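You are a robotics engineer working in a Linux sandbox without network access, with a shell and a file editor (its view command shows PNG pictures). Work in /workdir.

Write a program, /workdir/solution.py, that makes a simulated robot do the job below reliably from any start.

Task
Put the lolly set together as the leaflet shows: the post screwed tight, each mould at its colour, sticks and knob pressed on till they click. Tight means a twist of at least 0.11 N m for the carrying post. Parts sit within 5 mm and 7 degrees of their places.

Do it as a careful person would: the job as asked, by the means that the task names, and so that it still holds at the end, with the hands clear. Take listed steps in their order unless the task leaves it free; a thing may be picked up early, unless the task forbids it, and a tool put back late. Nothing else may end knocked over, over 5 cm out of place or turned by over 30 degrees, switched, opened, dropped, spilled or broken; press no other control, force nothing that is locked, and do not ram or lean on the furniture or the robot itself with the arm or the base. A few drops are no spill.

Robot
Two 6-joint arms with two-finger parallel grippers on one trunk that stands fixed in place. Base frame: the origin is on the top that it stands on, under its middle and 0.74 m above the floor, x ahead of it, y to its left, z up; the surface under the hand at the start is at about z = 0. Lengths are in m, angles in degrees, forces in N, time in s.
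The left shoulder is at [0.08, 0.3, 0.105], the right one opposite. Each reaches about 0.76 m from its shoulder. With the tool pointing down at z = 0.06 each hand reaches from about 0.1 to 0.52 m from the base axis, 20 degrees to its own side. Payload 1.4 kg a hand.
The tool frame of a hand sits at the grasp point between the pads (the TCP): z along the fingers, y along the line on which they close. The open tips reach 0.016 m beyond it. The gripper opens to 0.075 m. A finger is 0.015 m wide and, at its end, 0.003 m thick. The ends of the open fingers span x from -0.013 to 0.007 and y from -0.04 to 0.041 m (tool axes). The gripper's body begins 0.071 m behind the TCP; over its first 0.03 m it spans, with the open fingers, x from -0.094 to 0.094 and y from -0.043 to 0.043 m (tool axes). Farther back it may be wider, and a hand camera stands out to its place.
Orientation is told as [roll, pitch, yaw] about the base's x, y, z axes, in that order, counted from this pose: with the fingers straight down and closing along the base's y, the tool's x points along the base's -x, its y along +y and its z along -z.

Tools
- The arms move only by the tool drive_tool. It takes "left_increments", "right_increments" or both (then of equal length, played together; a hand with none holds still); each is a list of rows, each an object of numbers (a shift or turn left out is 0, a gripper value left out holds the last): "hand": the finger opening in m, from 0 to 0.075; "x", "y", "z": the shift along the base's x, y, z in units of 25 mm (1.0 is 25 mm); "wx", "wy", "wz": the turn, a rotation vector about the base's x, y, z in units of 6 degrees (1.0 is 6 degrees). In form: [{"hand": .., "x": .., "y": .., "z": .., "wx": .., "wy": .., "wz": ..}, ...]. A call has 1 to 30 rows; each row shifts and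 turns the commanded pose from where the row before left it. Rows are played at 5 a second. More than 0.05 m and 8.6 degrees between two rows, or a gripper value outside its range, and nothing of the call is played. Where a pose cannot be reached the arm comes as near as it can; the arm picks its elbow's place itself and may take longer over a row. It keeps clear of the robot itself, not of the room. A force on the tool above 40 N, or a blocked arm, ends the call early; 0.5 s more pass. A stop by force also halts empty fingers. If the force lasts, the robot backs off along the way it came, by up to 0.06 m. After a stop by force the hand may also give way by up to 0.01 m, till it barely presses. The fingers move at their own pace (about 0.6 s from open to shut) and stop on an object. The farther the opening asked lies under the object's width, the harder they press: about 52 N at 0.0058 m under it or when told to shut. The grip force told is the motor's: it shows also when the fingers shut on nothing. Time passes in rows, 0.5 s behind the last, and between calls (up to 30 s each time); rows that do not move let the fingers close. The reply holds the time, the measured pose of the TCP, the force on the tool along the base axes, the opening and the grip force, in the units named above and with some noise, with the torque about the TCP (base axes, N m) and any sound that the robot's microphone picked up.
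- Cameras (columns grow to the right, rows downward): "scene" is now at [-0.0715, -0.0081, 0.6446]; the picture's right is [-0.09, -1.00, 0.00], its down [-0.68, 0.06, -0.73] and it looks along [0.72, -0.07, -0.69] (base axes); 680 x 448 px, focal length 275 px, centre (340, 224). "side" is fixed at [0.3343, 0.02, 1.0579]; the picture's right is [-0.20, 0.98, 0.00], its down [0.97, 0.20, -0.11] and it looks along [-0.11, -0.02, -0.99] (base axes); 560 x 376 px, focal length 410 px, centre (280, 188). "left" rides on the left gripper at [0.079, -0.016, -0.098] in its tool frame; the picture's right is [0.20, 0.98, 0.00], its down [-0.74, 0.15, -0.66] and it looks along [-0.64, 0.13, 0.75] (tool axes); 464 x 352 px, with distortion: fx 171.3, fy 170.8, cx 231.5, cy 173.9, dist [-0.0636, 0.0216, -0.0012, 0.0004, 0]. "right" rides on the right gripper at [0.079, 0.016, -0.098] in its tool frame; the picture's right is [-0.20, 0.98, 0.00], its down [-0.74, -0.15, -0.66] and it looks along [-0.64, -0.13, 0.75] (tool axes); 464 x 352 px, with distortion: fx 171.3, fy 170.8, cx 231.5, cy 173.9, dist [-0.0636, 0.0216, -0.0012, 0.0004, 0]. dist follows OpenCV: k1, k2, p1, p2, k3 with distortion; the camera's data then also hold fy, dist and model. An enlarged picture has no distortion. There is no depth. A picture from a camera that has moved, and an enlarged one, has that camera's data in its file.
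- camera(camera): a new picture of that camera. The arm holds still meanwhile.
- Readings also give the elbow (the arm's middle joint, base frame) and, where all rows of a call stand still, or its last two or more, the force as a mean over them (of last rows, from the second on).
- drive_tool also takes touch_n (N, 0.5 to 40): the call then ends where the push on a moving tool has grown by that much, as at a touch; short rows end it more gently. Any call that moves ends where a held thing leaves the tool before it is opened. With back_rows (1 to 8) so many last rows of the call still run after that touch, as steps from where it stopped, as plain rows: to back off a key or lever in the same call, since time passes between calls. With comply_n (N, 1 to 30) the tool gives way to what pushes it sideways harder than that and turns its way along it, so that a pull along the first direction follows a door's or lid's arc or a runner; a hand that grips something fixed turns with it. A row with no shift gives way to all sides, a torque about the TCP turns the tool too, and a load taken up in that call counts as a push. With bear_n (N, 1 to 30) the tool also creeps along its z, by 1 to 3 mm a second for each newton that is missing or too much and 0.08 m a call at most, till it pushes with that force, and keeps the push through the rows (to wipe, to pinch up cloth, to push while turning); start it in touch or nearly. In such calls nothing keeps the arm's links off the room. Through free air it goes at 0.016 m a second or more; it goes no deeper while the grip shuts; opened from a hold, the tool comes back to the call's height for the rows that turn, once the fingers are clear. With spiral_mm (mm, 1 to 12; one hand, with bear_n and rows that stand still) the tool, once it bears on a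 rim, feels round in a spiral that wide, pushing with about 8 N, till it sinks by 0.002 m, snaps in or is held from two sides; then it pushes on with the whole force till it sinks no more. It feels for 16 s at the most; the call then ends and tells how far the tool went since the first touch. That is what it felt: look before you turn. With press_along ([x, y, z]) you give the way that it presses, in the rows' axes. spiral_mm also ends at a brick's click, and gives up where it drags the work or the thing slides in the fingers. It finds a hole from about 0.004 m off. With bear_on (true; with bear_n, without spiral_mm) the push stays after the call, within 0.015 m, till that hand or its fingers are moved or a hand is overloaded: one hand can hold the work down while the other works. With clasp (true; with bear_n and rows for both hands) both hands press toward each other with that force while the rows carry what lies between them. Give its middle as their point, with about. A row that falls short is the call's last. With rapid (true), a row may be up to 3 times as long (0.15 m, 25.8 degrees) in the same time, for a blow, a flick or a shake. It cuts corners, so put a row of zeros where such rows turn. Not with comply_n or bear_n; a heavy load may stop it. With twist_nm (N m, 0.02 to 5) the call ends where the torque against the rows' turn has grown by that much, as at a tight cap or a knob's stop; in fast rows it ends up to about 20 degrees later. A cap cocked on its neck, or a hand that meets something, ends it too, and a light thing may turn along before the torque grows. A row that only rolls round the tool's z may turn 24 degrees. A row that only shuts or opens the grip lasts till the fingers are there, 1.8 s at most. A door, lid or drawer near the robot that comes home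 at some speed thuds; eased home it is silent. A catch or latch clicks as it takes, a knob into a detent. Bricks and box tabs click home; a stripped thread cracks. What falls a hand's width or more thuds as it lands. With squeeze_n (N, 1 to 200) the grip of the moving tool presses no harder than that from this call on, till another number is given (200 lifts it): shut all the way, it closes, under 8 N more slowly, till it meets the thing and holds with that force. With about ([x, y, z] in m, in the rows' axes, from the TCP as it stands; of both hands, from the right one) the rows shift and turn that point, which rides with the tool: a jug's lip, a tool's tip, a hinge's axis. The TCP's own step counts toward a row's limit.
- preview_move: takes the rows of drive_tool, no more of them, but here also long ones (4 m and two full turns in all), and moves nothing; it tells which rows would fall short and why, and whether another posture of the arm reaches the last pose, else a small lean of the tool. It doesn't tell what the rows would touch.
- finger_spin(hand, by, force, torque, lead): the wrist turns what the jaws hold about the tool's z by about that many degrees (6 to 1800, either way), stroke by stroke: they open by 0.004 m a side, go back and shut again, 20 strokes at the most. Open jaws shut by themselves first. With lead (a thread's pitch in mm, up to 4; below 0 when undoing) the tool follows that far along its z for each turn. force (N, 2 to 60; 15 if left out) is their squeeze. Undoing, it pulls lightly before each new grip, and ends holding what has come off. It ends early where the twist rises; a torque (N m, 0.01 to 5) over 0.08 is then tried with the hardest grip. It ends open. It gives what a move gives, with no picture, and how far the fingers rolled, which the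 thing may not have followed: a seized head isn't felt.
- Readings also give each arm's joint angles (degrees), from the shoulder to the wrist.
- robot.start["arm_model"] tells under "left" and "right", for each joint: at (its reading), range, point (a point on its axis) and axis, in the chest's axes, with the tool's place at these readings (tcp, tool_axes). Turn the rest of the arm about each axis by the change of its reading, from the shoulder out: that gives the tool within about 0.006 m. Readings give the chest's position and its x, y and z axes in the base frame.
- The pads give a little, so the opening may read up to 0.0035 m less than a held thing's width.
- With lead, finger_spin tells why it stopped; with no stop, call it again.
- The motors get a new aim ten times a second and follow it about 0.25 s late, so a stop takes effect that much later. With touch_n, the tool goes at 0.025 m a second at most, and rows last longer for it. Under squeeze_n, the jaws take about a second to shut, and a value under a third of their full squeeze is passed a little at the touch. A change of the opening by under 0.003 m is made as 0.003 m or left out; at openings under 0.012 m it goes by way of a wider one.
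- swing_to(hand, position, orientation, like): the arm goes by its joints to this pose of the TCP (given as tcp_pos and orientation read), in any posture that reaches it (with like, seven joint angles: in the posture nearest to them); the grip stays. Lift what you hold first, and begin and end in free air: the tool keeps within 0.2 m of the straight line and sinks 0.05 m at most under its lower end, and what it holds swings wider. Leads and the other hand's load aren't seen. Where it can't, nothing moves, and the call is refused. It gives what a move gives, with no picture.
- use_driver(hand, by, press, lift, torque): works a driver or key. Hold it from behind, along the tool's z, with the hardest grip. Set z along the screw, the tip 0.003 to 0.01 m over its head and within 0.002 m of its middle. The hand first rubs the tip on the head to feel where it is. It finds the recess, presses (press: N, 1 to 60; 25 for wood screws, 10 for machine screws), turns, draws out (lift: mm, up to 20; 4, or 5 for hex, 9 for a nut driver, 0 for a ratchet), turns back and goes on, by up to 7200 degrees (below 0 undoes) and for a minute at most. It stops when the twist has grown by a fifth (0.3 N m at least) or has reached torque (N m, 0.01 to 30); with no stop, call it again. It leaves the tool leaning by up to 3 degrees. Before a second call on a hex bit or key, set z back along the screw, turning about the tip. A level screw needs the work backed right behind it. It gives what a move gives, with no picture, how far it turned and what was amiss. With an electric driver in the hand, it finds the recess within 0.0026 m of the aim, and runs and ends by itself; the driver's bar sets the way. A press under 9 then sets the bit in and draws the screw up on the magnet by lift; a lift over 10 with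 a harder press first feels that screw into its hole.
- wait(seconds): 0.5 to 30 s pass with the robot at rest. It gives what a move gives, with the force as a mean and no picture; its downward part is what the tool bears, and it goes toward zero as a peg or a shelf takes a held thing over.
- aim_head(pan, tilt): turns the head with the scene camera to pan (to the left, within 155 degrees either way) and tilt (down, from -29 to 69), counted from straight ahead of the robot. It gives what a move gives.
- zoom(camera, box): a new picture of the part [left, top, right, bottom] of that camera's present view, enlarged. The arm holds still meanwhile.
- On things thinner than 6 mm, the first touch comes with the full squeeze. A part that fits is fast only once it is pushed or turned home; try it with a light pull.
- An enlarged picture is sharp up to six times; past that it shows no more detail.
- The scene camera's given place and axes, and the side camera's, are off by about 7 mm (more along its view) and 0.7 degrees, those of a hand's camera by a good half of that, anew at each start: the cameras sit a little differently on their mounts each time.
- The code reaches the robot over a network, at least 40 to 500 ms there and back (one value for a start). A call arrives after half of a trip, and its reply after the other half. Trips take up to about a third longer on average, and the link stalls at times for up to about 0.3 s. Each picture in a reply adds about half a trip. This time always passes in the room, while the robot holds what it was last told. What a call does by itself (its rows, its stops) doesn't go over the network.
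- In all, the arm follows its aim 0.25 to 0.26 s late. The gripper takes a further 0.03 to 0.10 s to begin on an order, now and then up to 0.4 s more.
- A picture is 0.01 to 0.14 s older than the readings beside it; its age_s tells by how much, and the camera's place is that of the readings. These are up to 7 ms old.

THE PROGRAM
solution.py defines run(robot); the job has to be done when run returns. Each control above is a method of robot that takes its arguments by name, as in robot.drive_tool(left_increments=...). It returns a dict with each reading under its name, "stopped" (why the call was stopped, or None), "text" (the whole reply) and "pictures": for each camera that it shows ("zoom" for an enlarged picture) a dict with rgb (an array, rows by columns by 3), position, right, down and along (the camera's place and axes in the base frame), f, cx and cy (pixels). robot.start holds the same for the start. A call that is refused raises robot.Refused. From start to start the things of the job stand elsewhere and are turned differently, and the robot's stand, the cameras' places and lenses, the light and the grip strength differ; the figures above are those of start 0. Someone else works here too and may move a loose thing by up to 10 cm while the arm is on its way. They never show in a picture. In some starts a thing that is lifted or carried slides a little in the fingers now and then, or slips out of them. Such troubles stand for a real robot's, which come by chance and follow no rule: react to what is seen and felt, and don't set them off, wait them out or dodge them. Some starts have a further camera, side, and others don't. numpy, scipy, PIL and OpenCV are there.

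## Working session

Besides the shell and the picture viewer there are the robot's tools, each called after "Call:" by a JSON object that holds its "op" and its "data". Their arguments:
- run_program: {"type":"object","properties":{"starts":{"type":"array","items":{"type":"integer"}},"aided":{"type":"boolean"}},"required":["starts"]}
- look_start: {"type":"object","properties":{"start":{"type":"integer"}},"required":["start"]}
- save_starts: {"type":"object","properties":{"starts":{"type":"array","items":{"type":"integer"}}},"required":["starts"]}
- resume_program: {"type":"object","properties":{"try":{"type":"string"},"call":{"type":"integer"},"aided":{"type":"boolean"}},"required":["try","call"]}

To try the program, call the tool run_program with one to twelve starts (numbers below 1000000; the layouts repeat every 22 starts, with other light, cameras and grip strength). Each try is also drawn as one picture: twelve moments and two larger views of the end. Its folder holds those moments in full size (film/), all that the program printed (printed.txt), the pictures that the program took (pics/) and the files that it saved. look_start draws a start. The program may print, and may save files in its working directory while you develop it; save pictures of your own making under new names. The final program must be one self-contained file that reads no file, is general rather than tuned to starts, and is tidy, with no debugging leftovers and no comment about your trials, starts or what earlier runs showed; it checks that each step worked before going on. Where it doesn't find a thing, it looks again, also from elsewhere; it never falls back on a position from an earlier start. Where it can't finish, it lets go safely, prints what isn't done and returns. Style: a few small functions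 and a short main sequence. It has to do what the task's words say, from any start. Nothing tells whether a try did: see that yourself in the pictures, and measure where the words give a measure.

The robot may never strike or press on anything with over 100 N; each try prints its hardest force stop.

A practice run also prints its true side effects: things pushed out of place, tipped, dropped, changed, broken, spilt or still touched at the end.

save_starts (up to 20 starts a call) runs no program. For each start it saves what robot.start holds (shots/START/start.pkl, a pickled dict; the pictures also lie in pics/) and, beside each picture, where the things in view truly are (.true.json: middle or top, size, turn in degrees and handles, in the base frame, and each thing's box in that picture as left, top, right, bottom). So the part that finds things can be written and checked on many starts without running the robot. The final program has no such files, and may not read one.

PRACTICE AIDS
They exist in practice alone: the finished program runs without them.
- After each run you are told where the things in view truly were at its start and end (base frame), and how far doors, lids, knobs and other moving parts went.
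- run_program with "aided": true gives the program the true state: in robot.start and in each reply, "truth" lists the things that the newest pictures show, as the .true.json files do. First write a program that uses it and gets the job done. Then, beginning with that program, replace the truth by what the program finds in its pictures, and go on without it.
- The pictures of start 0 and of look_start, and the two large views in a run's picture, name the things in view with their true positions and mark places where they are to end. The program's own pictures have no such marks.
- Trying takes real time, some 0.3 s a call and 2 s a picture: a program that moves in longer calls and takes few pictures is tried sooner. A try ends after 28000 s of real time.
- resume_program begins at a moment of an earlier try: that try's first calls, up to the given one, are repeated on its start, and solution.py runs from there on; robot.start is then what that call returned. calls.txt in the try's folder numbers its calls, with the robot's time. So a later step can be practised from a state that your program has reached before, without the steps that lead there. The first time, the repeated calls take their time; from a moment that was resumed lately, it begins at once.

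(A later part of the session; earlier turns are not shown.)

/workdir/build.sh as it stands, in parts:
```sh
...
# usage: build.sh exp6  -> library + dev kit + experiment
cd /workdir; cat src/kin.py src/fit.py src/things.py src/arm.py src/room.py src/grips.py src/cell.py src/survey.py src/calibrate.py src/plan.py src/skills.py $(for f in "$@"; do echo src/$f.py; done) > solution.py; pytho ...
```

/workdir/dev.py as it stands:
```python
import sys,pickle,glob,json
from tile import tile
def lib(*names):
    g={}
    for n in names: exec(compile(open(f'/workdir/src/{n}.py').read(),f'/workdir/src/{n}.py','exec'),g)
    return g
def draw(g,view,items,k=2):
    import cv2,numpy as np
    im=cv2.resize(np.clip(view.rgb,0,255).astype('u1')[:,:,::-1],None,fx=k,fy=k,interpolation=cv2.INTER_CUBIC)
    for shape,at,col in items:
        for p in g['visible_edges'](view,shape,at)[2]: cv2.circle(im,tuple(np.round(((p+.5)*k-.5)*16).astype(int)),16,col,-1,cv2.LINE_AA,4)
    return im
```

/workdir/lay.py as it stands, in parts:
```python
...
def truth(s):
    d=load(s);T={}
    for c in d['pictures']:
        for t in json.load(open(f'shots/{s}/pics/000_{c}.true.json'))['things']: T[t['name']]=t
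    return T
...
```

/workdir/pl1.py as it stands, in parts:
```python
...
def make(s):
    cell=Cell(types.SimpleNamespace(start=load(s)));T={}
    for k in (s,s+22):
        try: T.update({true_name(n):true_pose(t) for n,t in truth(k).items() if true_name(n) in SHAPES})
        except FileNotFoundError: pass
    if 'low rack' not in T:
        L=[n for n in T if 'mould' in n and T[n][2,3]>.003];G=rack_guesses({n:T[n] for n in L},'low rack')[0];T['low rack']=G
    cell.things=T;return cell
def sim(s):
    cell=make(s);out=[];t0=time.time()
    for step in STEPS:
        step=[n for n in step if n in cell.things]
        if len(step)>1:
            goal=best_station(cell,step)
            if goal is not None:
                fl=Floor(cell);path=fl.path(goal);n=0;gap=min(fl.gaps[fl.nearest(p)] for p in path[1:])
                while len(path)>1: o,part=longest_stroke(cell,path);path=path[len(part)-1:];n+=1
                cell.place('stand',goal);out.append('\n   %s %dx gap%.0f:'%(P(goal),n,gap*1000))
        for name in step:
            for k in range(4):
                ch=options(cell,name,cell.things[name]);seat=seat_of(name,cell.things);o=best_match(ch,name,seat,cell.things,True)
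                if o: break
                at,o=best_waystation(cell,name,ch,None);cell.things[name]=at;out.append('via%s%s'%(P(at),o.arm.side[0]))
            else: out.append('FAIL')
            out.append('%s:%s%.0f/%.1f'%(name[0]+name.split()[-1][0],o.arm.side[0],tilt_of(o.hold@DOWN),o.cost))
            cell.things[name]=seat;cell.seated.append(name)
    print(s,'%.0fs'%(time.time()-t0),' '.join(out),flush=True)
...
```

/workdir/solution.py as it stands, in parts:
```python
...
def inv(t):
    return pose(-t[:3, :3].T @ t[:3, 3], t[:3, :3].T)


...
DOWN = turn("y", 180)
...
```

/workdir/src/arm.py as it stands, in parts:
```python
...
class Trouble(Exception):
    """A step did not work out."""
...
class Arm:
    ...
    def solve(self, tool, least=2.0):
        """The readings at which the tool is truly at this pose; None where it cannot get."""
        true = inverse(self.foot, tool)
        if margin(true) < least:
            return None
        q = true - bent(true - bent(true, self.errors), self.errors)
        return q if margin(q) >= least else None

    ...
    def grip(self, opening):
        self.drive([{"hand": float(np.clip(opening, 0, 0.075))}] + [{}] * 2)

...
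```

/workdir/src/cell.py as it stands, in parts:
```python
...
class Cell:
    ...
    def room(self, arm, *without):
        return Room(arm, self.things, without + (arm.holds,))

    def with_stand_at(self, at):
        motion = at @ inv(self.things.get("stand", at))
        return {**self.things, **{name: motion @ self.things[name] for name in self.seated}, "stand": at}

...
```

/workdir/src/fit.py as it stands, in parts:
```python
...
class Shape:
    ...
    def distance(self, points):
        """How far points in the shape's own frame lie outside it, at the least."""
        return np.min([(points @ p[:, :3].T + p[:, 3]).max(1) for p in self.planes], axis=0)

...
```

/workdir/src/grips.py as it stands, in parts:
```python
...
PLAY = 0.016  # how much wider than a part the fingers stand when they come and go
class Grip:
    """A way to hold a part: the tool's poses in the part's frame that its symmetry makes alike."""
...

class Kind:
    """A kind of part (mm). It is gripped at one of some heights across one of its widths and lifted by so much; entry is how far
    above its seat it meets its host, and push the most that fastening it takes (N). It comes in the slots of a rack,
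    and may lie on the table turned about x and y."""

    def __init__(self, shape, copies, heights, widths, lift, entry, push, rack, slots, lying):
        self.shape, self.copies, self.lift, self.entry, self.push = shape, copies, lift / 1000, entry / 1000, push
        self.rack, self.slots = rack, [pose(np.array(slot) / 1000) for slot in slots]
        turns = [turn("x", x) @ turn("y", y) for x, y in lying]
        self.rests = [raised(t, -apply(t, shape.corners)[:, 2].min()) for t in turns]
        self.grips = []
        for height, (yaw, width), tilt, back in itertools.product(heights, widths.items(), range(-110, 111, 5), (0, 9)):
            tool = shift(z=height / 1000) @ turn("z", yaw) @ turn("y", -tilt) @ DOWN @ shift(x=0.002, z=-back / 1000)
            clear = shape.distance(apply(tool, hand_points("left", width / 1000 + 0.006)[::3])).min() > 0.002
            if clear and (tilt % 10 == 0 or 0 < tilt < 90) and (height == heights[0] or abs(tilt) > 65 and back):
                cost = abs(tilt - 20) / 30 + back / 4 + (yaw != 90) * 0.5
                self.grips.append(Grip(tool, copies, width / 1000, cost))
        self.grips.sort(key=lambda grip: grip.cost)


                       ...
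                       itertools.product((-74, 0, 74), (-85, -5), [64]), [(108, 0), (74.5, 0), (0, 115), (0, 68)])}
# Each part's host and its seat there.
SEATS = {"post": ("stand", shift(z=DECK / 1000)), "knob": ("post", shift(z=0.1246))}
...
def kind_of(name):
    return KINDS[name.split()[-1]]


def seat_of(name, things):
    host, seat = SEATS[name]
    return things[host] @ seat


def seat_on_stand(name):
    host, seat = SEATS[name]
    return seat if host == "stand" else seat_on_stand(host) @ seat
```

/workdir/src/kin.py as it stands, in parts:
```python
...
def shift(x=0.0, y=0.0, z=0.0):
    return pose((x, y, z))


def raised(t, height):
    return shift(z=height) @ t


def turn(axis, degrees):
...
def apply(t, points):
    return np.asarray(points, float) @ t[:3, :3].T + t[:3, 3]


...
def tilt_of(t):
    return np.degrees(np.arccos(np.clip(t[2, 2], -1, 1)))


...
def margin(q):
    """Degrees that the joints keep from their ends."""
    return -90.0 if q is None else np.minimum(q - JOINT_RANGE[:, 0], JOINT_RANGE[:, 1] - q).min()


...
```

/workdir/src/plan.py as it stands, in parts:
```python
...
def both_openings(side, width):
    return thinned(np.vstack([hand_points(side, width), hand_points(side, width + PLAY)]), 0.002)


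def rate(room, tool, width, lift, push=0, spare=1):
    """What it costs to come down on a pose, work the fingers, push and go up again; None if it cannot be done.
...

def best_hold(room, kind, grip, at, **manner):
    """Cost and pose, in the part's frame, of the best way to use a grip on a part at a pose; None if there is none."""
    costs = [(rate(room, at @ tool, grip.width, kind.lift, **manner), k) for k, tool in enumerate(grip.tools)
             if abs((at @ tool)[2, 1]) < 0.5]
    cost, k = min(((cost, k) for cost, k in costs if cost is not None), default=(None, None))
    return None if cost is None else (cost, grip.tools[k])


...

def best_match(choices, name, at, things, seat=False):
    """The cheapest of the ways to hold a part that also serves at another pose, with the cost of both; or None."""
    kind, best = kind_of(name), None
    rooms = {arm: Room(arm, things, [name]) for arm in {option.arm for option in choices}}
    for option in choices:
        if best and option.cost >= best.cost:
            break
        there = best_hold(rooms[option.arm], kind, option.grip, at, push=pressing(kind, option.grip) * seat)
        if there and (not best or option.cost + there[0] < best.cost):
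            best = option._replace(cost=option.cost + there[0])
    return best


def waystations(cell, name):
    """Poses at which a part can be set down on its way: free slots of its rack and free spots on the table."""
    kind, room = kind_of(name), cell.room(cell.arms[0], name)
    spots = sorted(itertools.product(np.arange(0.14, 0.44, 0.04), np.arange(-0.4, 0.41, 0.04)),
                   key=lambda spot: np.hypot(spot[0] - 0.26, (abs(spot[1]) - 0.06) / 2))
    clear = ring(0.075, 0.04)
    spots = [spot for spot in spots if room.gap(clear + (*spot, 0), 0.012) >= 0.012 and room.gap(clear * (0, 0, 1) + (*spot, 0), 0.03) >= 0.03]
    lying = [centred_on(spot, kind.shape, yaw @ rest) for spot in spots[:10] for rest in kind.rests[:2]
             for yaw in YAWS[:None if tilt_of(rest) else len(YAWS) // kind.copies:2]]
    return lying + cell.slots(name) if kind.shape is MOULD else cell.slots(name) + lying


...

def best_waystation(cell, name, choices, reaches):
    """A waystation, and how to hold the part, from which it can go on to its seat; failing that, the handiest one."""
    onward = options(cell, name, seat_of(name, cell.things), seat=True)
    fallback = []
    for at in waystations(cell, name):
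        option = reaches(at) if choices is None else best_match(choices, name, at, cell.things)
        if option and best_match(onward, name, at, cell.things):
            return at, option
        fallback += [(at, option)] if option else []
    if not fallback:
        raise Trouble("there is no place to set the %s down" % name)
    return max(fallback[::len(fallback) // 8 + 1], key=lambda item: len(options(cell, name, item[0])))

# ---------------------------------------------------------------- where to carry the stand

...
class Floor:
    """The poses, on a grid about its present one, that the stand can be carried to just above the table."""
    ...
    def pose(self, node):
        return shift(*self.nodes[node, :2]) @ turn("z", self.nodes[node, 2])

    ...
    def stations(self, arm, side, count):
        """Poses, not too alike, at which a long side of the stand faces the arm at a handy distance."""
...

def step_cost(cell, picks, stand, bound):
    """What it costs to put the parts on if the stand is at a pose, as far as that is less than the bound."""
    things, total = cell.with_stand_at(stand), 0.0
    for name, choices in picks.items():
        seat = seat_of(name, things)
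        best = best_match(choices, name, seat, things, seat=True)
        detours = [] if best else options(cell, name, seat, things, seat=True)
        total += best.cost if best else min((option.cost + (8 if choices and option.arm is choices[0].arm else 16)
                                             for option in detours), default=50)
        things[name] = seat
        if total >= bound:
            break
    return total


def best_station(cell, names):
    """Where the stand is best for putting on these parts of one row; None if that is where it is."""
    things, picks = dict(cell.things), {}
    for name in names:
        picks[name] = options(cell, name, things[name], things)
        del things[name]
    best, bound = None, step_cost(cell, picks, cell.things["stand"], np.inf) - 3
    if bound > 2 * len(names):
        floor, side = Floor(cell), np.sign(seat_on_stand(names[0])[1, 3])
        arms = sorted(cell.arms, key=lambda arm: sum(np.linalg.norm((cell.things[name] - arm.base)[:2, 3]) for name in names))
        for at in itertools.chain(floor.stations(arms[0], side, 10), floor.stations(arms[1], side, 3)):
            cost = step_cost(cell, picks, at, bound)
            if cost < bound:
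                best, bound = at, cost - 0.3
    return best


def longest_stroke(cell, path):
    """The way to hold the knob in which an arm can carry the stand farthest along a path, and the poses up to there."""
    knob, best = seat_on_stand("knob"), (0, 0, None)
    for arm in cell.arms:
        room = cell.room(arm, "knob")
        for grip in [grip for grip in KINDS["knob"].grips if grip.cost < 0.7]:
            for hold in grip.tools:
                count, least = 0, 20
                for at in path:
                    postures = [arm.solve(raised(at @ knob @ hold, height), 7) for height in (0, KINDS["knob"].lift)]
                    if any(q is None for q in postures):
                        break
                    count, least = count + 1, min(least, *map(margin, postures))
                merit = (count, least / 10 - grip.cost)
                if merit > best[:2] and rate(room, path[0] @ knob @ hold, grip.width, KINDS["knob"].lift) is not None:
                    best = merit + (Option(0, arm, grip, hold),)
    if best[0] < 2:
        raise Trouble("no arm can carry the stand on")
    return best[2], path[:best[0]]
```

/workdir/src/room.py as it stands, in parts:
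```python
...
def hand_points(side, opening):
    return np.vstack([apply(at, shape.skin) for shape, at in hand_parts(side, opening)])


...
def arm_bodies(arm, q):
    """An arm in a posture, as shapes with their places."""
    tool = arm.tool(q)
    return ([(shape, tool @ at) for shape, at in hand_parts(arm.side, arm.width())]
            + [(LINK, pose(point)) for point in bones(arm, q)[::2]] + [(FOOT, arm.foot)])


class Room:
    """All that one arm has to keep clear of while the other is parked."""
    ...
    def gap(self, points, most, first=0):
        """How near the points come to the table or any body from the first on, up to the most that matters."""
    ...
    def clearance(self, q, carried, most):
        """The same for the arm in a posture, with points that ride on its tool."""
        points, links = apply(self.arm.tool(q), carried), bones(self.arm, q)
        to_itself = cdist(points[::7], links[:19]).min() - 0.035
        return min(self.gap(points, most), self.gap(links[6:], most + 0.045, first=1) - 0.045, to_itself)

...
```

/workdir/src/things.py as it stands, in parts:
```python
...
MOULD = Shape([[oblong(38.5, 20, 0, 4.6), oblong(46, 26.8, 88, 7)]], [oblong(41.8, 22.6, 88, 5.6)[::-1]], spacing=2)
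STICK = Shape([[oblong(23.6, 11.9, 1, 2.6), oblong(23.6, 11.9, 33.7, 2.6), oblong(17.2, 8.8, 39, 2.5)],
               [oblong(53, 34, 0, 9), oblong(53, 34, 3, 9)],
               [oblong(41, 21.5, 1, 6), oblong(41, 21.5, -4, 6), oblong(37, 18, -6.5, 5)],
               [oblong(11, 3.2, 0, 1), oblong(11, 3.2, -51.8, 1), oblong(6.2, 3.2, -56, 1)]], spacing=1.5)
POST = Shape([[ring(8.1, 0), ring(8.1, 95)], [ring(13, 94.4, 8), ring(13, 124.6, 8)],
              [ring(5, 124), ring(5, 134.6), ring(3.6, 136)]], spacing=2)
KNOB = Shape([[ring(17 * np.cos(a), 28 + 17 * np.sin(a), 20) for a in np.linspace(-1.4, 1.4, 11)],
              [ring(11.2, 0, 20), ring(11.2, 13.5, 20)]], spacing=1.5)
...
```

```bash
cd /workdir && python - <<'E'
s=open('src/grips.py').read()
old=s[s.index('class Kind:'):s.index('# Each part\'s host')]
new='''def grips_across(shape, copies, height, yaw, width, flattest=0):
    """The grips across a width of a part, at a height, for all tilts of the tool from the flattest on that clear it."""
    for tilt, back in itertools.product(range(-110, 111, 5), (0, 9)):
        tool = shift(z=height / 1000) @ turn("z", yaw) @ turn("y", -tilt) @ DOWN @ shift(x=0.002, z=-back / 1000)
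        if (abs(tilt) >= flattest and (tilt % 10 == 0 or 0 < tilt < 90)
                and shape.distance(apply(tool, hand_points("left", width / 1000 + 0.006)[::3])).min() > 0.002):
            yield Grip(tool, copies, width / 1000, abs(tilt - 20) / 30 + back / 4 + (yaw != 90) / 2)


class Kind:
    """A kind of part (mm). It is lifted by so much to come free; entry is how far above its seat it meets its host, and
    push is the most that fastening it takes (N). It comes in the slots of a rack, and lies on the table turned about x and y."""

    def __init__(self, shape, copies, across, lift, entry, push, rack, slots, lying):
        self.shape, self.copies, self.lift, self.entry, self.push = shape, copies, lift / 1000, entry / 1000, push
        self.rack, self.slots = rack, [pose(np.array(slot) / 1000) for slot in slots]
        turns = [turn("x", x) @ turn("y", y) for x, y in lying]
        self.rests = [raised(t, -apply(t, shape.corners)[:, 2].min()) for t in turns]
        self.grips = sorted((grip for way in across for grip in grips_across(shape, copies, *way)), key=lambda grip: grip.cost)

    def lift_at(self, at):
        return self.lift if tilt_of(at) < 30 else 0.04


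KINDS = {
    "post": Kind(POST, copies=8, across=[(109, 22.5, 24)], lift=50, entry=12, push=12,
                 rack="tall rack", slots=[(45, 78, 4)], lying=[(92.5, 0)]),
    "knob": Kind(KNOB, copies=16, across=[(28, 90, 34)], lift=35, entry=11, push=32,
                 rack="tall rack", slots=[(-45, 78, 34)], lying=[(0, 0), (78, 0)]),
    "mould": Kind(MOULD, copies=2, across=[(78, 90, 46), (78, 0, 26.8), (45, 90, 42.3, 70)], lift=50, entry=28, push=0,
                  rack="low rack", slots=itertools.product((-74, 0, 74), (-40, 40), [5]),
                  lying=[(0, 0), (87.8, 0), (0, 87.6), (180, 0)]),
    "stick": Kind(STICK, copies=2, across=[(26, 90, 23.6), (26, 0, 11.9), (16, 90, 23.6, 70), (-40, 90, 11, 70)],
                  lift=72, entry=7, push=32, rack="tall rack", slots=itertools.product((-74, 0, 74), (-85, -5), [64]),
                  lying=[(108, 0), (74.5, 0), (0, 115), (0, 68)])}
'''
s=s.replace(old,new)
open('src/grips.py','w').write(s)
s=open('src/plan.py').read()
s=s.replace("rate(room, at @ tool, grip.width, kind.lift, **manner)","rate(room, at @ tool, grip.width, kind.lift_at(at), **manner)")
open('src/plan.py','w').write(s)
E
export OMP_NUM_THREADS=1; (python pl1.py 0 3 12  & python pl1.py 5 13 14; wait) 2>&1 | cut -c1-260
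```

```text
0 33s pp:r35/1.1 kk:r35/1.1 
   (220 -30 y32 t0) 2x gap23: ym:l45/1.1 om:l50/2.1 rm:l20/1.3 
   (230 50 y152 t0) 2x gap25: via(188 -120 y90 t108)r ys:r80/7.0 os:r45/1.9 rs:r20/1.2 
   (270 -30 y-149 t0) 1x gap37: pm:l35/1.1 bm:l50/1.7 gm:l35/1.1 
   (330 -20 y-44 t0) 1x gap24: ps:r20/1.2 bs:r40/2.8 gs:r20/1.1
5 TROUBLE there is no place to set the red stick down
13 26s pp:r20/0.5 kk:r25/0.8 ym:l20/2.2 om:l45/3.5 rm:l30/1.7 
   (325 -36 y148 t0) 2x gap21: ys:r20/1.2 os:r45/2.0 via(172 120 y-90 t108)r rs:l75/8.6 pm:l5/1.5 bm:l50/3.0 gm:l20/1.6 
   (355 -46 y-47 t0) 2x gap14: ps:r20/1.2 bs:l75/6.7 gs:r20/1.1
3 23s pp:r45/1.5 kk:l50/1.5 
   (316 5 y42 t0) 2x gap24: ym:l35/1.2 om:l50/2.1 rm:l35/1.4 
   (276 25 y147 t0) 1x gap24: ys:r20/1.2 os:r45/1.9 rs:r70/6.9 pm:l5/1.2 bm:l45/2.8 gm:l20/1.6 
   (306 5 y-40 t0) 2x gap24: ps:r20/1.2 bs:r50/1.8 gs:r20/1.1
14 24s pp:r45/1.5 kk:r35/1.1 
   (335 3 y42 t0) 2x gap22: ym:l35/1.3 om:l50/2.1 rm:l35/1.4 
   (305 3 y140 t0) 1x gap22: ys:r75/7.3 os:r45/1.8 rs:r20/1.2 
   (285 -17 y-145 t0) 1x gap27: pm:l35/1.2 bm:l50/1.6 gm:l35/1.1 
   (305 3 y-40 t0) 1x gap24: ps:r20/1.2 bs:r50/1.9 gs:r20/1.1
12 25s pp:r45/1.5 kk:r35/1.1 ym:l35/1.4 om:l45/2.3 rm:l35/1.9 via(224 73 y30 t108)r ys:r85/8.3 os:r45/2.1 rs:r20/1.4 
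   (253 -35 y-152 t0) 2x gap20: pm:l35/1.1 bm:l50/1.7 gm:l35/1.1 
   (263 35 y-32 t0) 2x gap22: ps:r20/1.2 bs:r50/1.9 gs:r20/1.1
```

```bash
cd /workdir && cat > pl2.py <<'E'
from pl1 import *
cell=make(5);n='red stick';at=cell.things[n];print(apply(at,[(0,0,-.056),(0,0,.039),(0,0,0)]).round(3),truth(5)['red lolly stick'])
R=cell.arms[1];room=cell.room(R,n);names=['foot','pole','leaf']+['other']*len(arm_bodies(R.other,R.other.park))+[k for k in cell.things if k!=n]
for way in [(-40,90,11,70),(-25,90,11,70),(1.5,90,53,70),(-48,90,11,70)]:
    for gr in grips_across(STICK,2,*way):
        for t in gr.tools:
            T=at@t
            if T[2,2]<-.8:
                q=R.solve(T,0);q2=R.solve(raised(T,.04),0)
                if q is None or q2 is None: continue
                pts=apply(T,both_openings('right',gr.width));G=[(round(b[0].gap(apply(b[1],pts),.02)*1000),nm) for b,nm in zip(room.bodies,names)]
                print(way[0],round(tilt_of(t@DOWN))*int((t[2,0]<0)*2-1),round(t[2,3]*1000),q.round(),round(margin(q2)),'table %.0f'%(pts[:,2].min()*1000),[x for x in G if x[0]<10],round(room.clearance(q,both_openings('right',gr.width),.02)*1000))
E
python pl2.py 2>&1 | cut -c1-200 | head -70
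```

```text
[[ 0.189 -0.435  0.035]
 [ 0.109 -0.393  0.005]
 [ 0.142 -0.41   0.017]] {'name': 'red lolly stick', 'centre': [0.149, -0.414, 0.02], 'size': [0.053, 0.034, 0.095], 'yaw': -118.0, 'tilt': 108, 'foot_top_z': [-0.011, 0.051], 'box': [394, 114, 407, 1
-40 -110 -38 [-43.  -7. 133.  55.   1. -15.] 22 table 13 [(8, 'foot'), (1, 'tall rack')] 1
-40 -110 -41 [-43.  -7. 132.  58.   1. -15.] 20 table 22 [(0, 'tall rack')] 0
-40 -100 -38 [-46. -17. 140.  49.  -2. -18.] 28 table 13 [(2, 'foot'), (1, 'tall rack')] -5
-40 -100 -40 [-46. -18. 138.  52.  -2. -18.] 26 table 22 [(2, 'foot'), (1, 'tall rack')] -2
-40 -90 -38 [-49. -27. 146.  44.  -6. -20.] 34 table 12 [(2, 'foot'), (1, 'tall rack')] -11
-40 -90 -38 [-49. -29. 145.  47.  -6. -20.] 31 table 20 [(1, 'foot'), (1, 'tall rack')] -13
-40 -80 -38 [-53. -38. 153.  40. -11. -23.] 31 table 11 [(1, 'foot'), (2, 'tall rack')] -17
-40 -80 -36 [-54. -40. 152.  43. -12. -23.] 32 table 19 [(2, 'foot'), (4, 'tall rack')] -18
-25 -110 -23 [-44.  -9. 137.  55.   1. -16.] 23 table 9 [(2, 'foot'), (1, 'tall rack')] 0
-25 -110 -26 [-44. -10. 135.  57.   1. -16.] 21 table 18 [(2, 'foot'), (1, 'tall rack')] 1
-25 -100 -23 [-47. -20. 143.  50.  -2. -19.] 28 table 8 [(2, 'foot'), (1, 'tall rack')] -14
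-25 -100 -25 [-47. -21. 141.  52.  -2. -19.] 26 table 17 [(2, 'foot'), (1, 'tall rack')] -12
-25 -90 -23 [-51. -31. 149.  45.  -6. -22.] 33 table 7 [(1, 'foot'), (1, 'tall rack')] -15
-25 -90 -23 [-51. -32. 148.  48.  -7. -22.] 30 table 16 [(0, 'foot'), (6, 'tall rack')] -14
-25 -80 -23 [-56. -42. 155.  42. -12. -25.] 29 table 7 [(1, 'foot'), (7, 'tall rack')] -14
-25 -80 -21 [-57. -44. 154.  45. -13. -26.] 30 table 15 [(0, 'foot')] -16
1.5 -110 3 [-47. -14. 142.  54.   1. -19.] 23 table 1 [(2, 'foot'), (1, 'tall rack')] -12
1.5 -110 0 [-47. -15. 141.  56.   1. -19.] 21 table 10 [(2, 'foot'), (0, 'tall rack')] -8
1.5 -100 3 [-50. -26. 148.  50.  -3. -22.] 27 table -0 [(2, 'foot'), (1, 'tall rack')] -15
1.5 -100 2 [-50. -27. 147.  53.  -3. -22.] 25 table 9 [(1, 'foot'), (3, 'tall rack')] -14
1.5 -90 4 [-55. -37. 153.  48.  -8. -26.] 30 table -1 [(2, 'foot'), (5, 'tall rack')] -18
1.5 -90 4 [-56. -38. 152.  51.  -8. -27.] 28 table 7 [(1, 'foot')] -15
1.5 -80 3 [-63. -49. 158.  47. -15. -32.] 26 table -1 [(1, 'foot')] -11
1.5 -80 5 [-64. -50. 157.  50. -16. -33.] 27 table 7 [(1, 'foot')] -13
1.5 75 0 [-120.  -51.  169.   63.  -33.   88.] 14 table -0 [(1, 'foot')] -8
1.5 75 2 [-125.  -50.  167.   67.  -33.   82.] 10 table 7 [(0, 'foot')] -10
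1.5 80 0 [-109.  -55.  167.   63.  -27.  100.] 15 table -1 [(1, 'foot')] -9
1.5 80 1 [-113.  -55.  165.   67.  -28.   95.] 12 table 7 [(0, 'foot')] -14
1.5 85 0 [-99. -56. 165.  63. -21. 111.] 7 table -1 [(0, 'foot')] -9
1.5 85 0 [-102.  -56.  163.   66.  -22.  108.] 10 table 8 [(1, 'foot')] -13
-48 -110 -46 [-43.  -5. 131.  56.   1. -15.] 22 table 16 [(1, 'tall rack')] 1
-48 -110 -49 [-43.  -6. 130.  58.   1. -15.] 20 table 25 [(1, 'tall rack')] 1
-48 -100 -46 [-45. -15. 138.  50.  -2. -17.] 28 table 15 [(1, 'foot'), (1, 'tall rack')] 1
-48 -100 -48 [-45. -16. 137.  52.  -2. -17.] 26 table 24 [(0, 'foot'), (1, 'tall rack')] 0
-48 -90 -46 [-48. -26. 145.  44.  -6. -19.] 34 table 14 [(1, 'foot'), (1, 'tall rack')] -5
-48 -90 -46 [-48. -27. 144.  46.  -6. -19.] 32 table 23 [(1, 'foot'), (1, 'tall rack')] -10
-48 -80 -46 [-52. -36. 152.  39. -11. -22.] 32 table 14 [(0, 'foot'), (1, 'tall rack')] -18
-48 -80 -44 [-53. -38. 150.  42. -11. -22.] 33 table 22 [(2, 'foot'), (1, 'tall rack')] -20
```

```bash
cd /workdir && python - <<'E'
s=open('src/plan.py').read()
old=s[s.index('def best_hold(room'):s.index('def waystations(')]
new='''def best_hold(room, kind, grip, at, skew=0, **manner):
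    """Cost and pose, in the part's frame, of the best way to use a grip on a part at a pose; None if there is none.

    A part that lies loose may be met askew: it turns to the fingers as they close."""
    found = []
    for hold in grip.tools:
        tool = at @ hold
        tool = pose(tool[:3, 3], turn("z", skew) @ tool)
        if skew and kind.shape.distance(apply(inv(at) @ tool, hand_points("left", grip.width + PLAY))).min() < 0.001:
            continue
        cost = rate(room, tool, grip.width, kind.lift_at(at), **manner) if abs(tool[2, 1]) < 0.5 else None
        found += [] if cost is None else [(cost, inv(at) @ tool)]
    return min(found, key=lambda item: item[0], default=None)


def pressing(kind, grip):
    """The push that a grip is to give at the seat: none if it is too flat for that."""
    return kind.push if tilt_of(grip.tools[0] @ DOWN) < 58 else 0


Option = collections.namedtuple("Option", "cost arm grip hold")


def options(cell, name, at, things, seat=False):
    """All ways to hold a part at a pose, the cheapest first."""
    kind, found = kind_of(name), []
    for skews in [(0,)] + [(-12, 12, -24, 24)] * (not seat and kind.shape.centre[2] + at[2, 3] < 0.1):
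        for arm in cell.arms:
            room = Room(arm, things, [name])
            for grip, skew in itertools.product(kind.grips, skews):
                best = best_hold(room, kind, grip, at, skew, push=pressing(kind, grip) * seat)
                found += [Option(grip.cost + best[0] + abs(skew) / 30, arm, grip, best[1])] if best else []
        if found:
            break
    return sorted(found, key=lambda option: option.cost)


def fastening_options(cell, name, things):
    kind = kind_of(name)
    return [option for option in options(cell, name, seat_of(name, things), things, seat=True)
            if pressing(kind, option.grip) == kind.push]


def best_match(choices, name, at, things, seat=False):
    """The cheapest of the ways to hold a part that also serves at another pose, with the cost of both; or None."""
    kind, best = kind_of(name), None
    rooms = {arm: Room(arm, things, [name]) for arm in {option.arm for option in choices}}
    for option in choices:
        if best and option.cost >= best.cost:
            break
        there = best_hold(rooms[option.arm], kind, option.grip, at, push=pressing(kind, option.grip) * seat)
        if there and (not best or option.cost + there[0] < best.cost):
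            best = option._replace(cost=option.cost + there[0])
    return best


def to_seat(cell, name, choices, things):
    """The same for the part's seat, where a flat grip calls for a second one to fasten it."""
    best = best_match(choices, name, seat_of(name, things), things, seat=True)
    if best and pressing(kind_of(name), best.grip) < kind_of(name).push:
        return next((best._replace(cost=best.cost + second.cost) for second in fastening_options(cell, name, things)), None)
    return best


'''
s=s.replace(old,new)
old=s[s.index('def best_waystation('):s.index('# ---------------------------------------------------------------- where to carry')]
new='''def best_waystation(cell, name, choices, **manner):
    """A waystation that one of the ways to hold a part serves, and from which it can go on to its seat if there is any."""
    onward = options(cell, name, seat_of(name, cell.things), cell.things, seat=True)
    found = []
    for at in waystations(cell, name):
        option = best_match(choices, name, at, cell.things, **manner)
        if option:
            then = best_match(onward, name, at, cell.things)
            found.append((option.cost + (then.cost if then else 50), at, option))
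            if sum(cost < 50 for cost, _, _ in found) == 6:
                break
    if not found:
        raise Trouble("there is no way to take the %s anywhere" % name)
    if min(cost for cost, _, _ in found) < 50:
        return min(found, key=lambda item: item[0])[1:]
    return max(found[::len(found) // 8 + 1], key=lambda item: len(options(cell, name, item[1], cell.things)))[1:]

'''
s=s.replace(old,new)
s=s.replace('''def best_match(choices, name, at, things, seat=False):''','''def best_match(choices, name, at, things, seat=False, spare=1):''')
s=s.replace('''option.grip, at, push=pressing(kind, option.grip) * seat)''','''option.grip, at, push=pressing(kind, option.grip) * seat, spare=spare)''')
old=s[s.index('def step_cost('):s.index('def longest_stroke(')]
new='''def step_cost(cell, picks, stand, bound):
    """What it costs to put the parts on if the stand is at a pose, as far as that is less than the bound."""
    things, total = cell.with_stand_at(stand), 0.0
    for name, choices in picks.items():
        room = Room(cell.arms[0], {other: things[other] for other in ["stand"] + cell.seated})
        choices = [option for option in choices if room.gap(
            apply(things[name] @ option.hold, both_openings(option.arm.side, option.grip.width)), 0.006, first=ROBOT_BODIES) > 0.005]
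        best = to_seat(cell, name, choices, things)
        detours = fastening_options(cell, name, things) if choices and not best else []
        total += best.cost if best else min((option.cost + (9 if option.arm is choices[0].arm else 17) for option in detours), default=50)
        things[name] = seat_of(name, things)
        if total >= bound:
            break
    return total


def best_station(cell, names):
    """Where the stand is best for putting on these parts of one row; None if that is where it is."""
    things = {name: at for name, at in cell.things.items() if name not in ["stand"] + cell.seated}
    picks = {name: options(cell, name, things.pop(name), things) for name in names}
    best, bound = None, step_cost(cell, picks, cell.things["stand"], np.inf) - 3
    if bound > 1.5 * len(names):
        floor, side = Floor(cell), np.sign(seat_on_stand(names[0])[1, 3])
        arms = sorted(cell.arms, key=lambda arm: sum(np.linalg.norm((cell.things[name] - arm.base)[:2, 3]) for name in names))
        for at in itertools.chain(floor.stations(arms[0], side, 10), floor.stations(arms[1], side, 3)):
            cost = step_cost(cell, picks, at, bound)
            if cost < bound:
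                best, bound = at, cost - 0.3
    return best


'''
s=s.replace(old,new)
s=s.replace('''        room = Room(cell.arms[0], {other: things[other] for other in ["stand"] + cell.seated})
        choices = [option for option in choices if room.gap(
            apply(things[name] @ option.hold, both_openings(option.arm.side, option.grip.width)), 0.006, first=ROBOT_BODIES) > 0.005]
''','''        choices = [option for option in choices if stays_clear(option, things[name], stand)]
''')
s=s.replace('''def step_cost(cell''','''def stays_clear(option, at, stand):
    """Whether the hand that holds a part at a pose keeps out of the stand and all that it may carry."""
    points = apply(inv(stand) @ at @ option.hold, both_openings(option.arm.side, option.grip.width))
    return not (np.abs(points) < (0.115, 0.075, 0.14)).all(1).any()


def step_cost(cell''')
open('src/plan.py','w').write(s)
s=open('pl1.py').read()
s=s.replace("ch=options(cell,name,cell.things[name]);seat=seat_of(name,cell.things);o=best_match(ch,name,seat,cell.things,True)","ch=options(cell,name,cell.things[name],cell.things);seat=seat_of(name,cell.things);o=to_seat(cell,name,ch,cell.things)").replace("best_waystation(cell,name,ch,None)","best_waystation(cell,name,ch)")
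s=s.replace("out.append('\\n   %s %dx gap%.0f:'","out.append('| %s %dx g%.0f:'")
open('pl1.py','w').write(s)
E
export OMP_NUM_THREADS=1; (python pl1.py 0 1 2 3 4 5 6 7 8 9 10 > /tmp/p1 2>&1 & python pl1.py 11 12 13 14 15 16 17 18 19 20 21 >/tmp/p2 2>&1; wait); cat /tmp/p1 /tmp/p2 | sed -E 's/ t0\)/)/g; s/[a-z][ms]:[lr][0-4]?[0-9]\/[0-2]\.[0-9] ?/./g; s/[a-z][ms]:[lr]5[05]\/[0-2]\.[0-9] ?/,/g' | cut -c1-300
```

```text
Traceback (most recent call last):
  File "/workdir/pl1.py", line 36, in <module>
    try: sim(s)
         ~~~^^^
  File "/workdir/pl1.py", line 27, in sim
    ch=options(cell,name,cell.things[name],cell.things);seat=seat_of(name,cell.things);o=to_seat(cell,name,ch,cell.things)
  File "/workdir/src/plan.py", line 54, in options
    for skews in [(0,)] + [(-12, 12, -24, 24)] * (not seat and kind.shape.centre[2] + at[2, 3] < 0.1):
                          ~~~~~~~~~~~~~~~~~~~~~^~~~~~~~~~~~~~~~~~~~~~~~~~~~~~~~~~~~~~~~~~~~~~~~~~~~~~
TypeError: can't multiply sequence by non-int of type 'numpy.bool'
Traceback (most recent call last):
  File "/workdir/pl1.py", line 36, in <module>
    try: sim(s)
         ~~~^^^
  File "/workdir/pl1.py", line 27, in sim
    ch=options(cell,name,cell.things[name],cell.things);seat=seat_of(name,cell.things);o=to_seat(cell,name,ch,cell.things)
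  File "/workdir/src/plan.py", line 54, in options
    for skews in [(0,)] + [(-12, 12, -24, 24)] * (not seat and kind.shape.centre[2] + at[2, 3] < 0.1):
                          ~~~~~~~~~~~~~~~~~~~~~^~~~~~~~~~~~~~~~~~~~~~~~~~~~~~~~~~~~~~~~~~~~~~~~~~~~~~
TypeError: can't multiply sequence by non-int of type 'numpy.bool'
```

```bash
cd /workdir && python - <<'E'
s=open('src/plan.py').read()
s=s.replace("for skews in [(0,)] + [(-12, 12, -24, 24)] * (not seat and kind.shape.centre[2] + at[2, 3] < 0.1):","for skews in [(0,), (-12, 12, -24, 24)] if tilt_of(at) > 30 else [(0,)]:")
open('src/plan.py','w').write(s)
E
export OMP_NUM_THREADS=1; (python pl1.py 0 1 2 3 4 5 6 7 8 9 10 > /tmp/p1 2>&1 & python pl1.py 11 12 13 14 15 16 17 18 19 20 21 >/tmp/p2 2>&1; wait); cat /tmp/p1 /tmp/p2 | sed -E 's/ t0\)/)/g; s/[a-z][ms]:[lr][0-4]?[0-9]\/[0-2]\.[0-9] ?/./g; s/[a-z][ms]:[lr]5[05]\/[0-2]\.[0-9] ?/,/g' | cut -c1-300
```

```text
0 31s pp:r35/1.1 kk:r35/1.1 | (220 -30 y32) 2x g23: .,.| (230 50 y152) 2x g25: via(188 -120 y90 t74)r ys:r70/2.9 ..| (270 -30 y-149) 1x g37: .,.| (330 -20 y-44) 1x g24: ...
1 25s pp:r35/1.1 kk:r30/1.2 .,....| (308 0 y-139) 1x g24: .,.| (308 0 y-42) 1x g27: .bs:l75/8.2 .
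2 22s pp:r35/1.1 kk:r25/1.4 .,.| (245 2 y144) 2x g22: .,....| (205 62 y-21) 2x g23: ...
3 30s pp:r45/1.5 kk:l50/1.5 | (316 5 y42) 2x g24: .,.| (276 25 y147) 1x g24: ..rs:r70/7.5 ...| (306 5 y-40) 2x g24: .,.
4 30s pp:r25/0.7 kk:r30/0.9 | (232 -47 y28) 2x g8: .,.| (262 33 y148) 2x g22: ...| (262 -27 y-152) 1x g29: .,.| (262 33 y-32) 2x g22: ...
5 45s pp:r20/0.6 kk:r25/0.8 .om:l40/4.4 .| (226 -36 y162) 2x g18: ..via(132 160 y-90 t108)r rs:l70/8.1 | (226 -56 y-169) 1x g26: .,.| (366 -76 y-34) 2x g8: .bs:l75/8.4 .
6 22s pp:r25/0.7 kk:r30/1.3 | (297 -3 y35) 1x g14: .,.| (267 27 y148) 2x g20: ......| (237 47 y-25) 2x g20: ...
7 27s pp:r25/0.9 kk:r25/1.0 | (231 -51 y28) 2x g22: .,.| (231 9 y162) 2x g22: ......| (261 9 y-33) 2x g22: ...
8 27s pp:r30/0.9 kk:r30/1.2 | (248 -38 y29) 2x g22: .,.| (258 32 y149) 2x g22: ...| (248 -38 y-151) 1x g25: .,.| (258 32 y-31) 2x g22: ...
9 20s pp:r40/1.3 kk:l50/1.5 .om:l40/4.3 .| (300 -1 y151) 2x g21: ....,.| (230 39 y-29) 2x g22: ...
10 26s pp:r35/1.1 kk:r35/1.5 | (301 -6 y37) 2x g12: .,.| (331 -16 y135) 1x g26: ...| (301 -6 y-142) 1x g28: .,.| (331 -16 y-45) 1x g26: ...
11 22s pp:r20/0.5 kk:r25/0.7 ...| (348 -55 y148) 1x g18: ..| (208 -35 y-167) 1x g26: .,.| (348 -55 y-62) 1x g10: .bs:l75/8.1 .
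12 28s pp:r45/1.5 kk:r35/1.1 ...via(220 72 y0 t74)l ys:l65/4.1 ..| (253 -35 y-152) 2x g20: .,.| (263 35 y-32) 2x g22: .,.
13 30s pp:r20/0.5 kk:r25/0.8 .om:l45/3.5 .| (325 -36 y148) 2x g21: ..via(176 153 y-30 t108)r rs:l75/9.4 .bm:l50/3.0 .| (355 -46 y-47) 2x g14: .bs:l75/8.1 .
14 34s pp:r45/1.5 kk:r35/1.1 | (335 3 y42) 2x g22: .,.| (305 3 y140) 1x g22: ys:r75/7.9 ..| (285 -17 y-145) 1x g27: .,.| (305 3 y-40) 1x g24: .,.
15 28s pp:r30/0.9 kk:r30/1.2 | (300 -1 y35) 2x g22: .,.| (310 -1 y140) 1x g20: ...| (300 -1 y-145) 1x g26: .,.| (310 -1 y-40) 1x g20: ...
16 28s pp:r35/1.1 kk:r25/1.2 | (224 -47 y24) 2x g24: .,.| (344 -7 y152) 2x g22: ....,.| (274 23 y-35) 2x g23: ...
17 28s pp:r25/0.7 kk:r25/1.2 | (285 -12 y36) 1x g22: .,.| (265 28 y148) 2x g20: ...| (245 -42 y-152) 1x g34: .,.| (265 28 y-32) 2x g22: ...
18 31s pp:r30/0.9 kk:r35/1.4 | (225 -26 y26) 2x g0: .,.| (235 34 y153) 2x g23: ...| (225 -26 y-154) 1x g24: .,.| (235 34 y-27) 2x g23: ...
19 23s pp:r25/0.7 kk:r30/1.2 | (319 5 y40) 2x g20: .,.| (319 -5 y138) 1x g26: ...| (319 5 y-140) 1x g30: .,.| (319 -5 y-42) 1x g26: ...
20 21s pp:r45/1.5 kk:r30/1.7 .,.| (308 0 y142) 1x g10: ...| (308 0 y-143) 1x g29: .,.| (308 0 y-38) 1x g22: .,.
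21 20s pp:r35/1.1 kk:r25/1.7 ......| (243 -43 y-152) 2x g22: .,.| (233 37 y-24) 2x g22: ...
```

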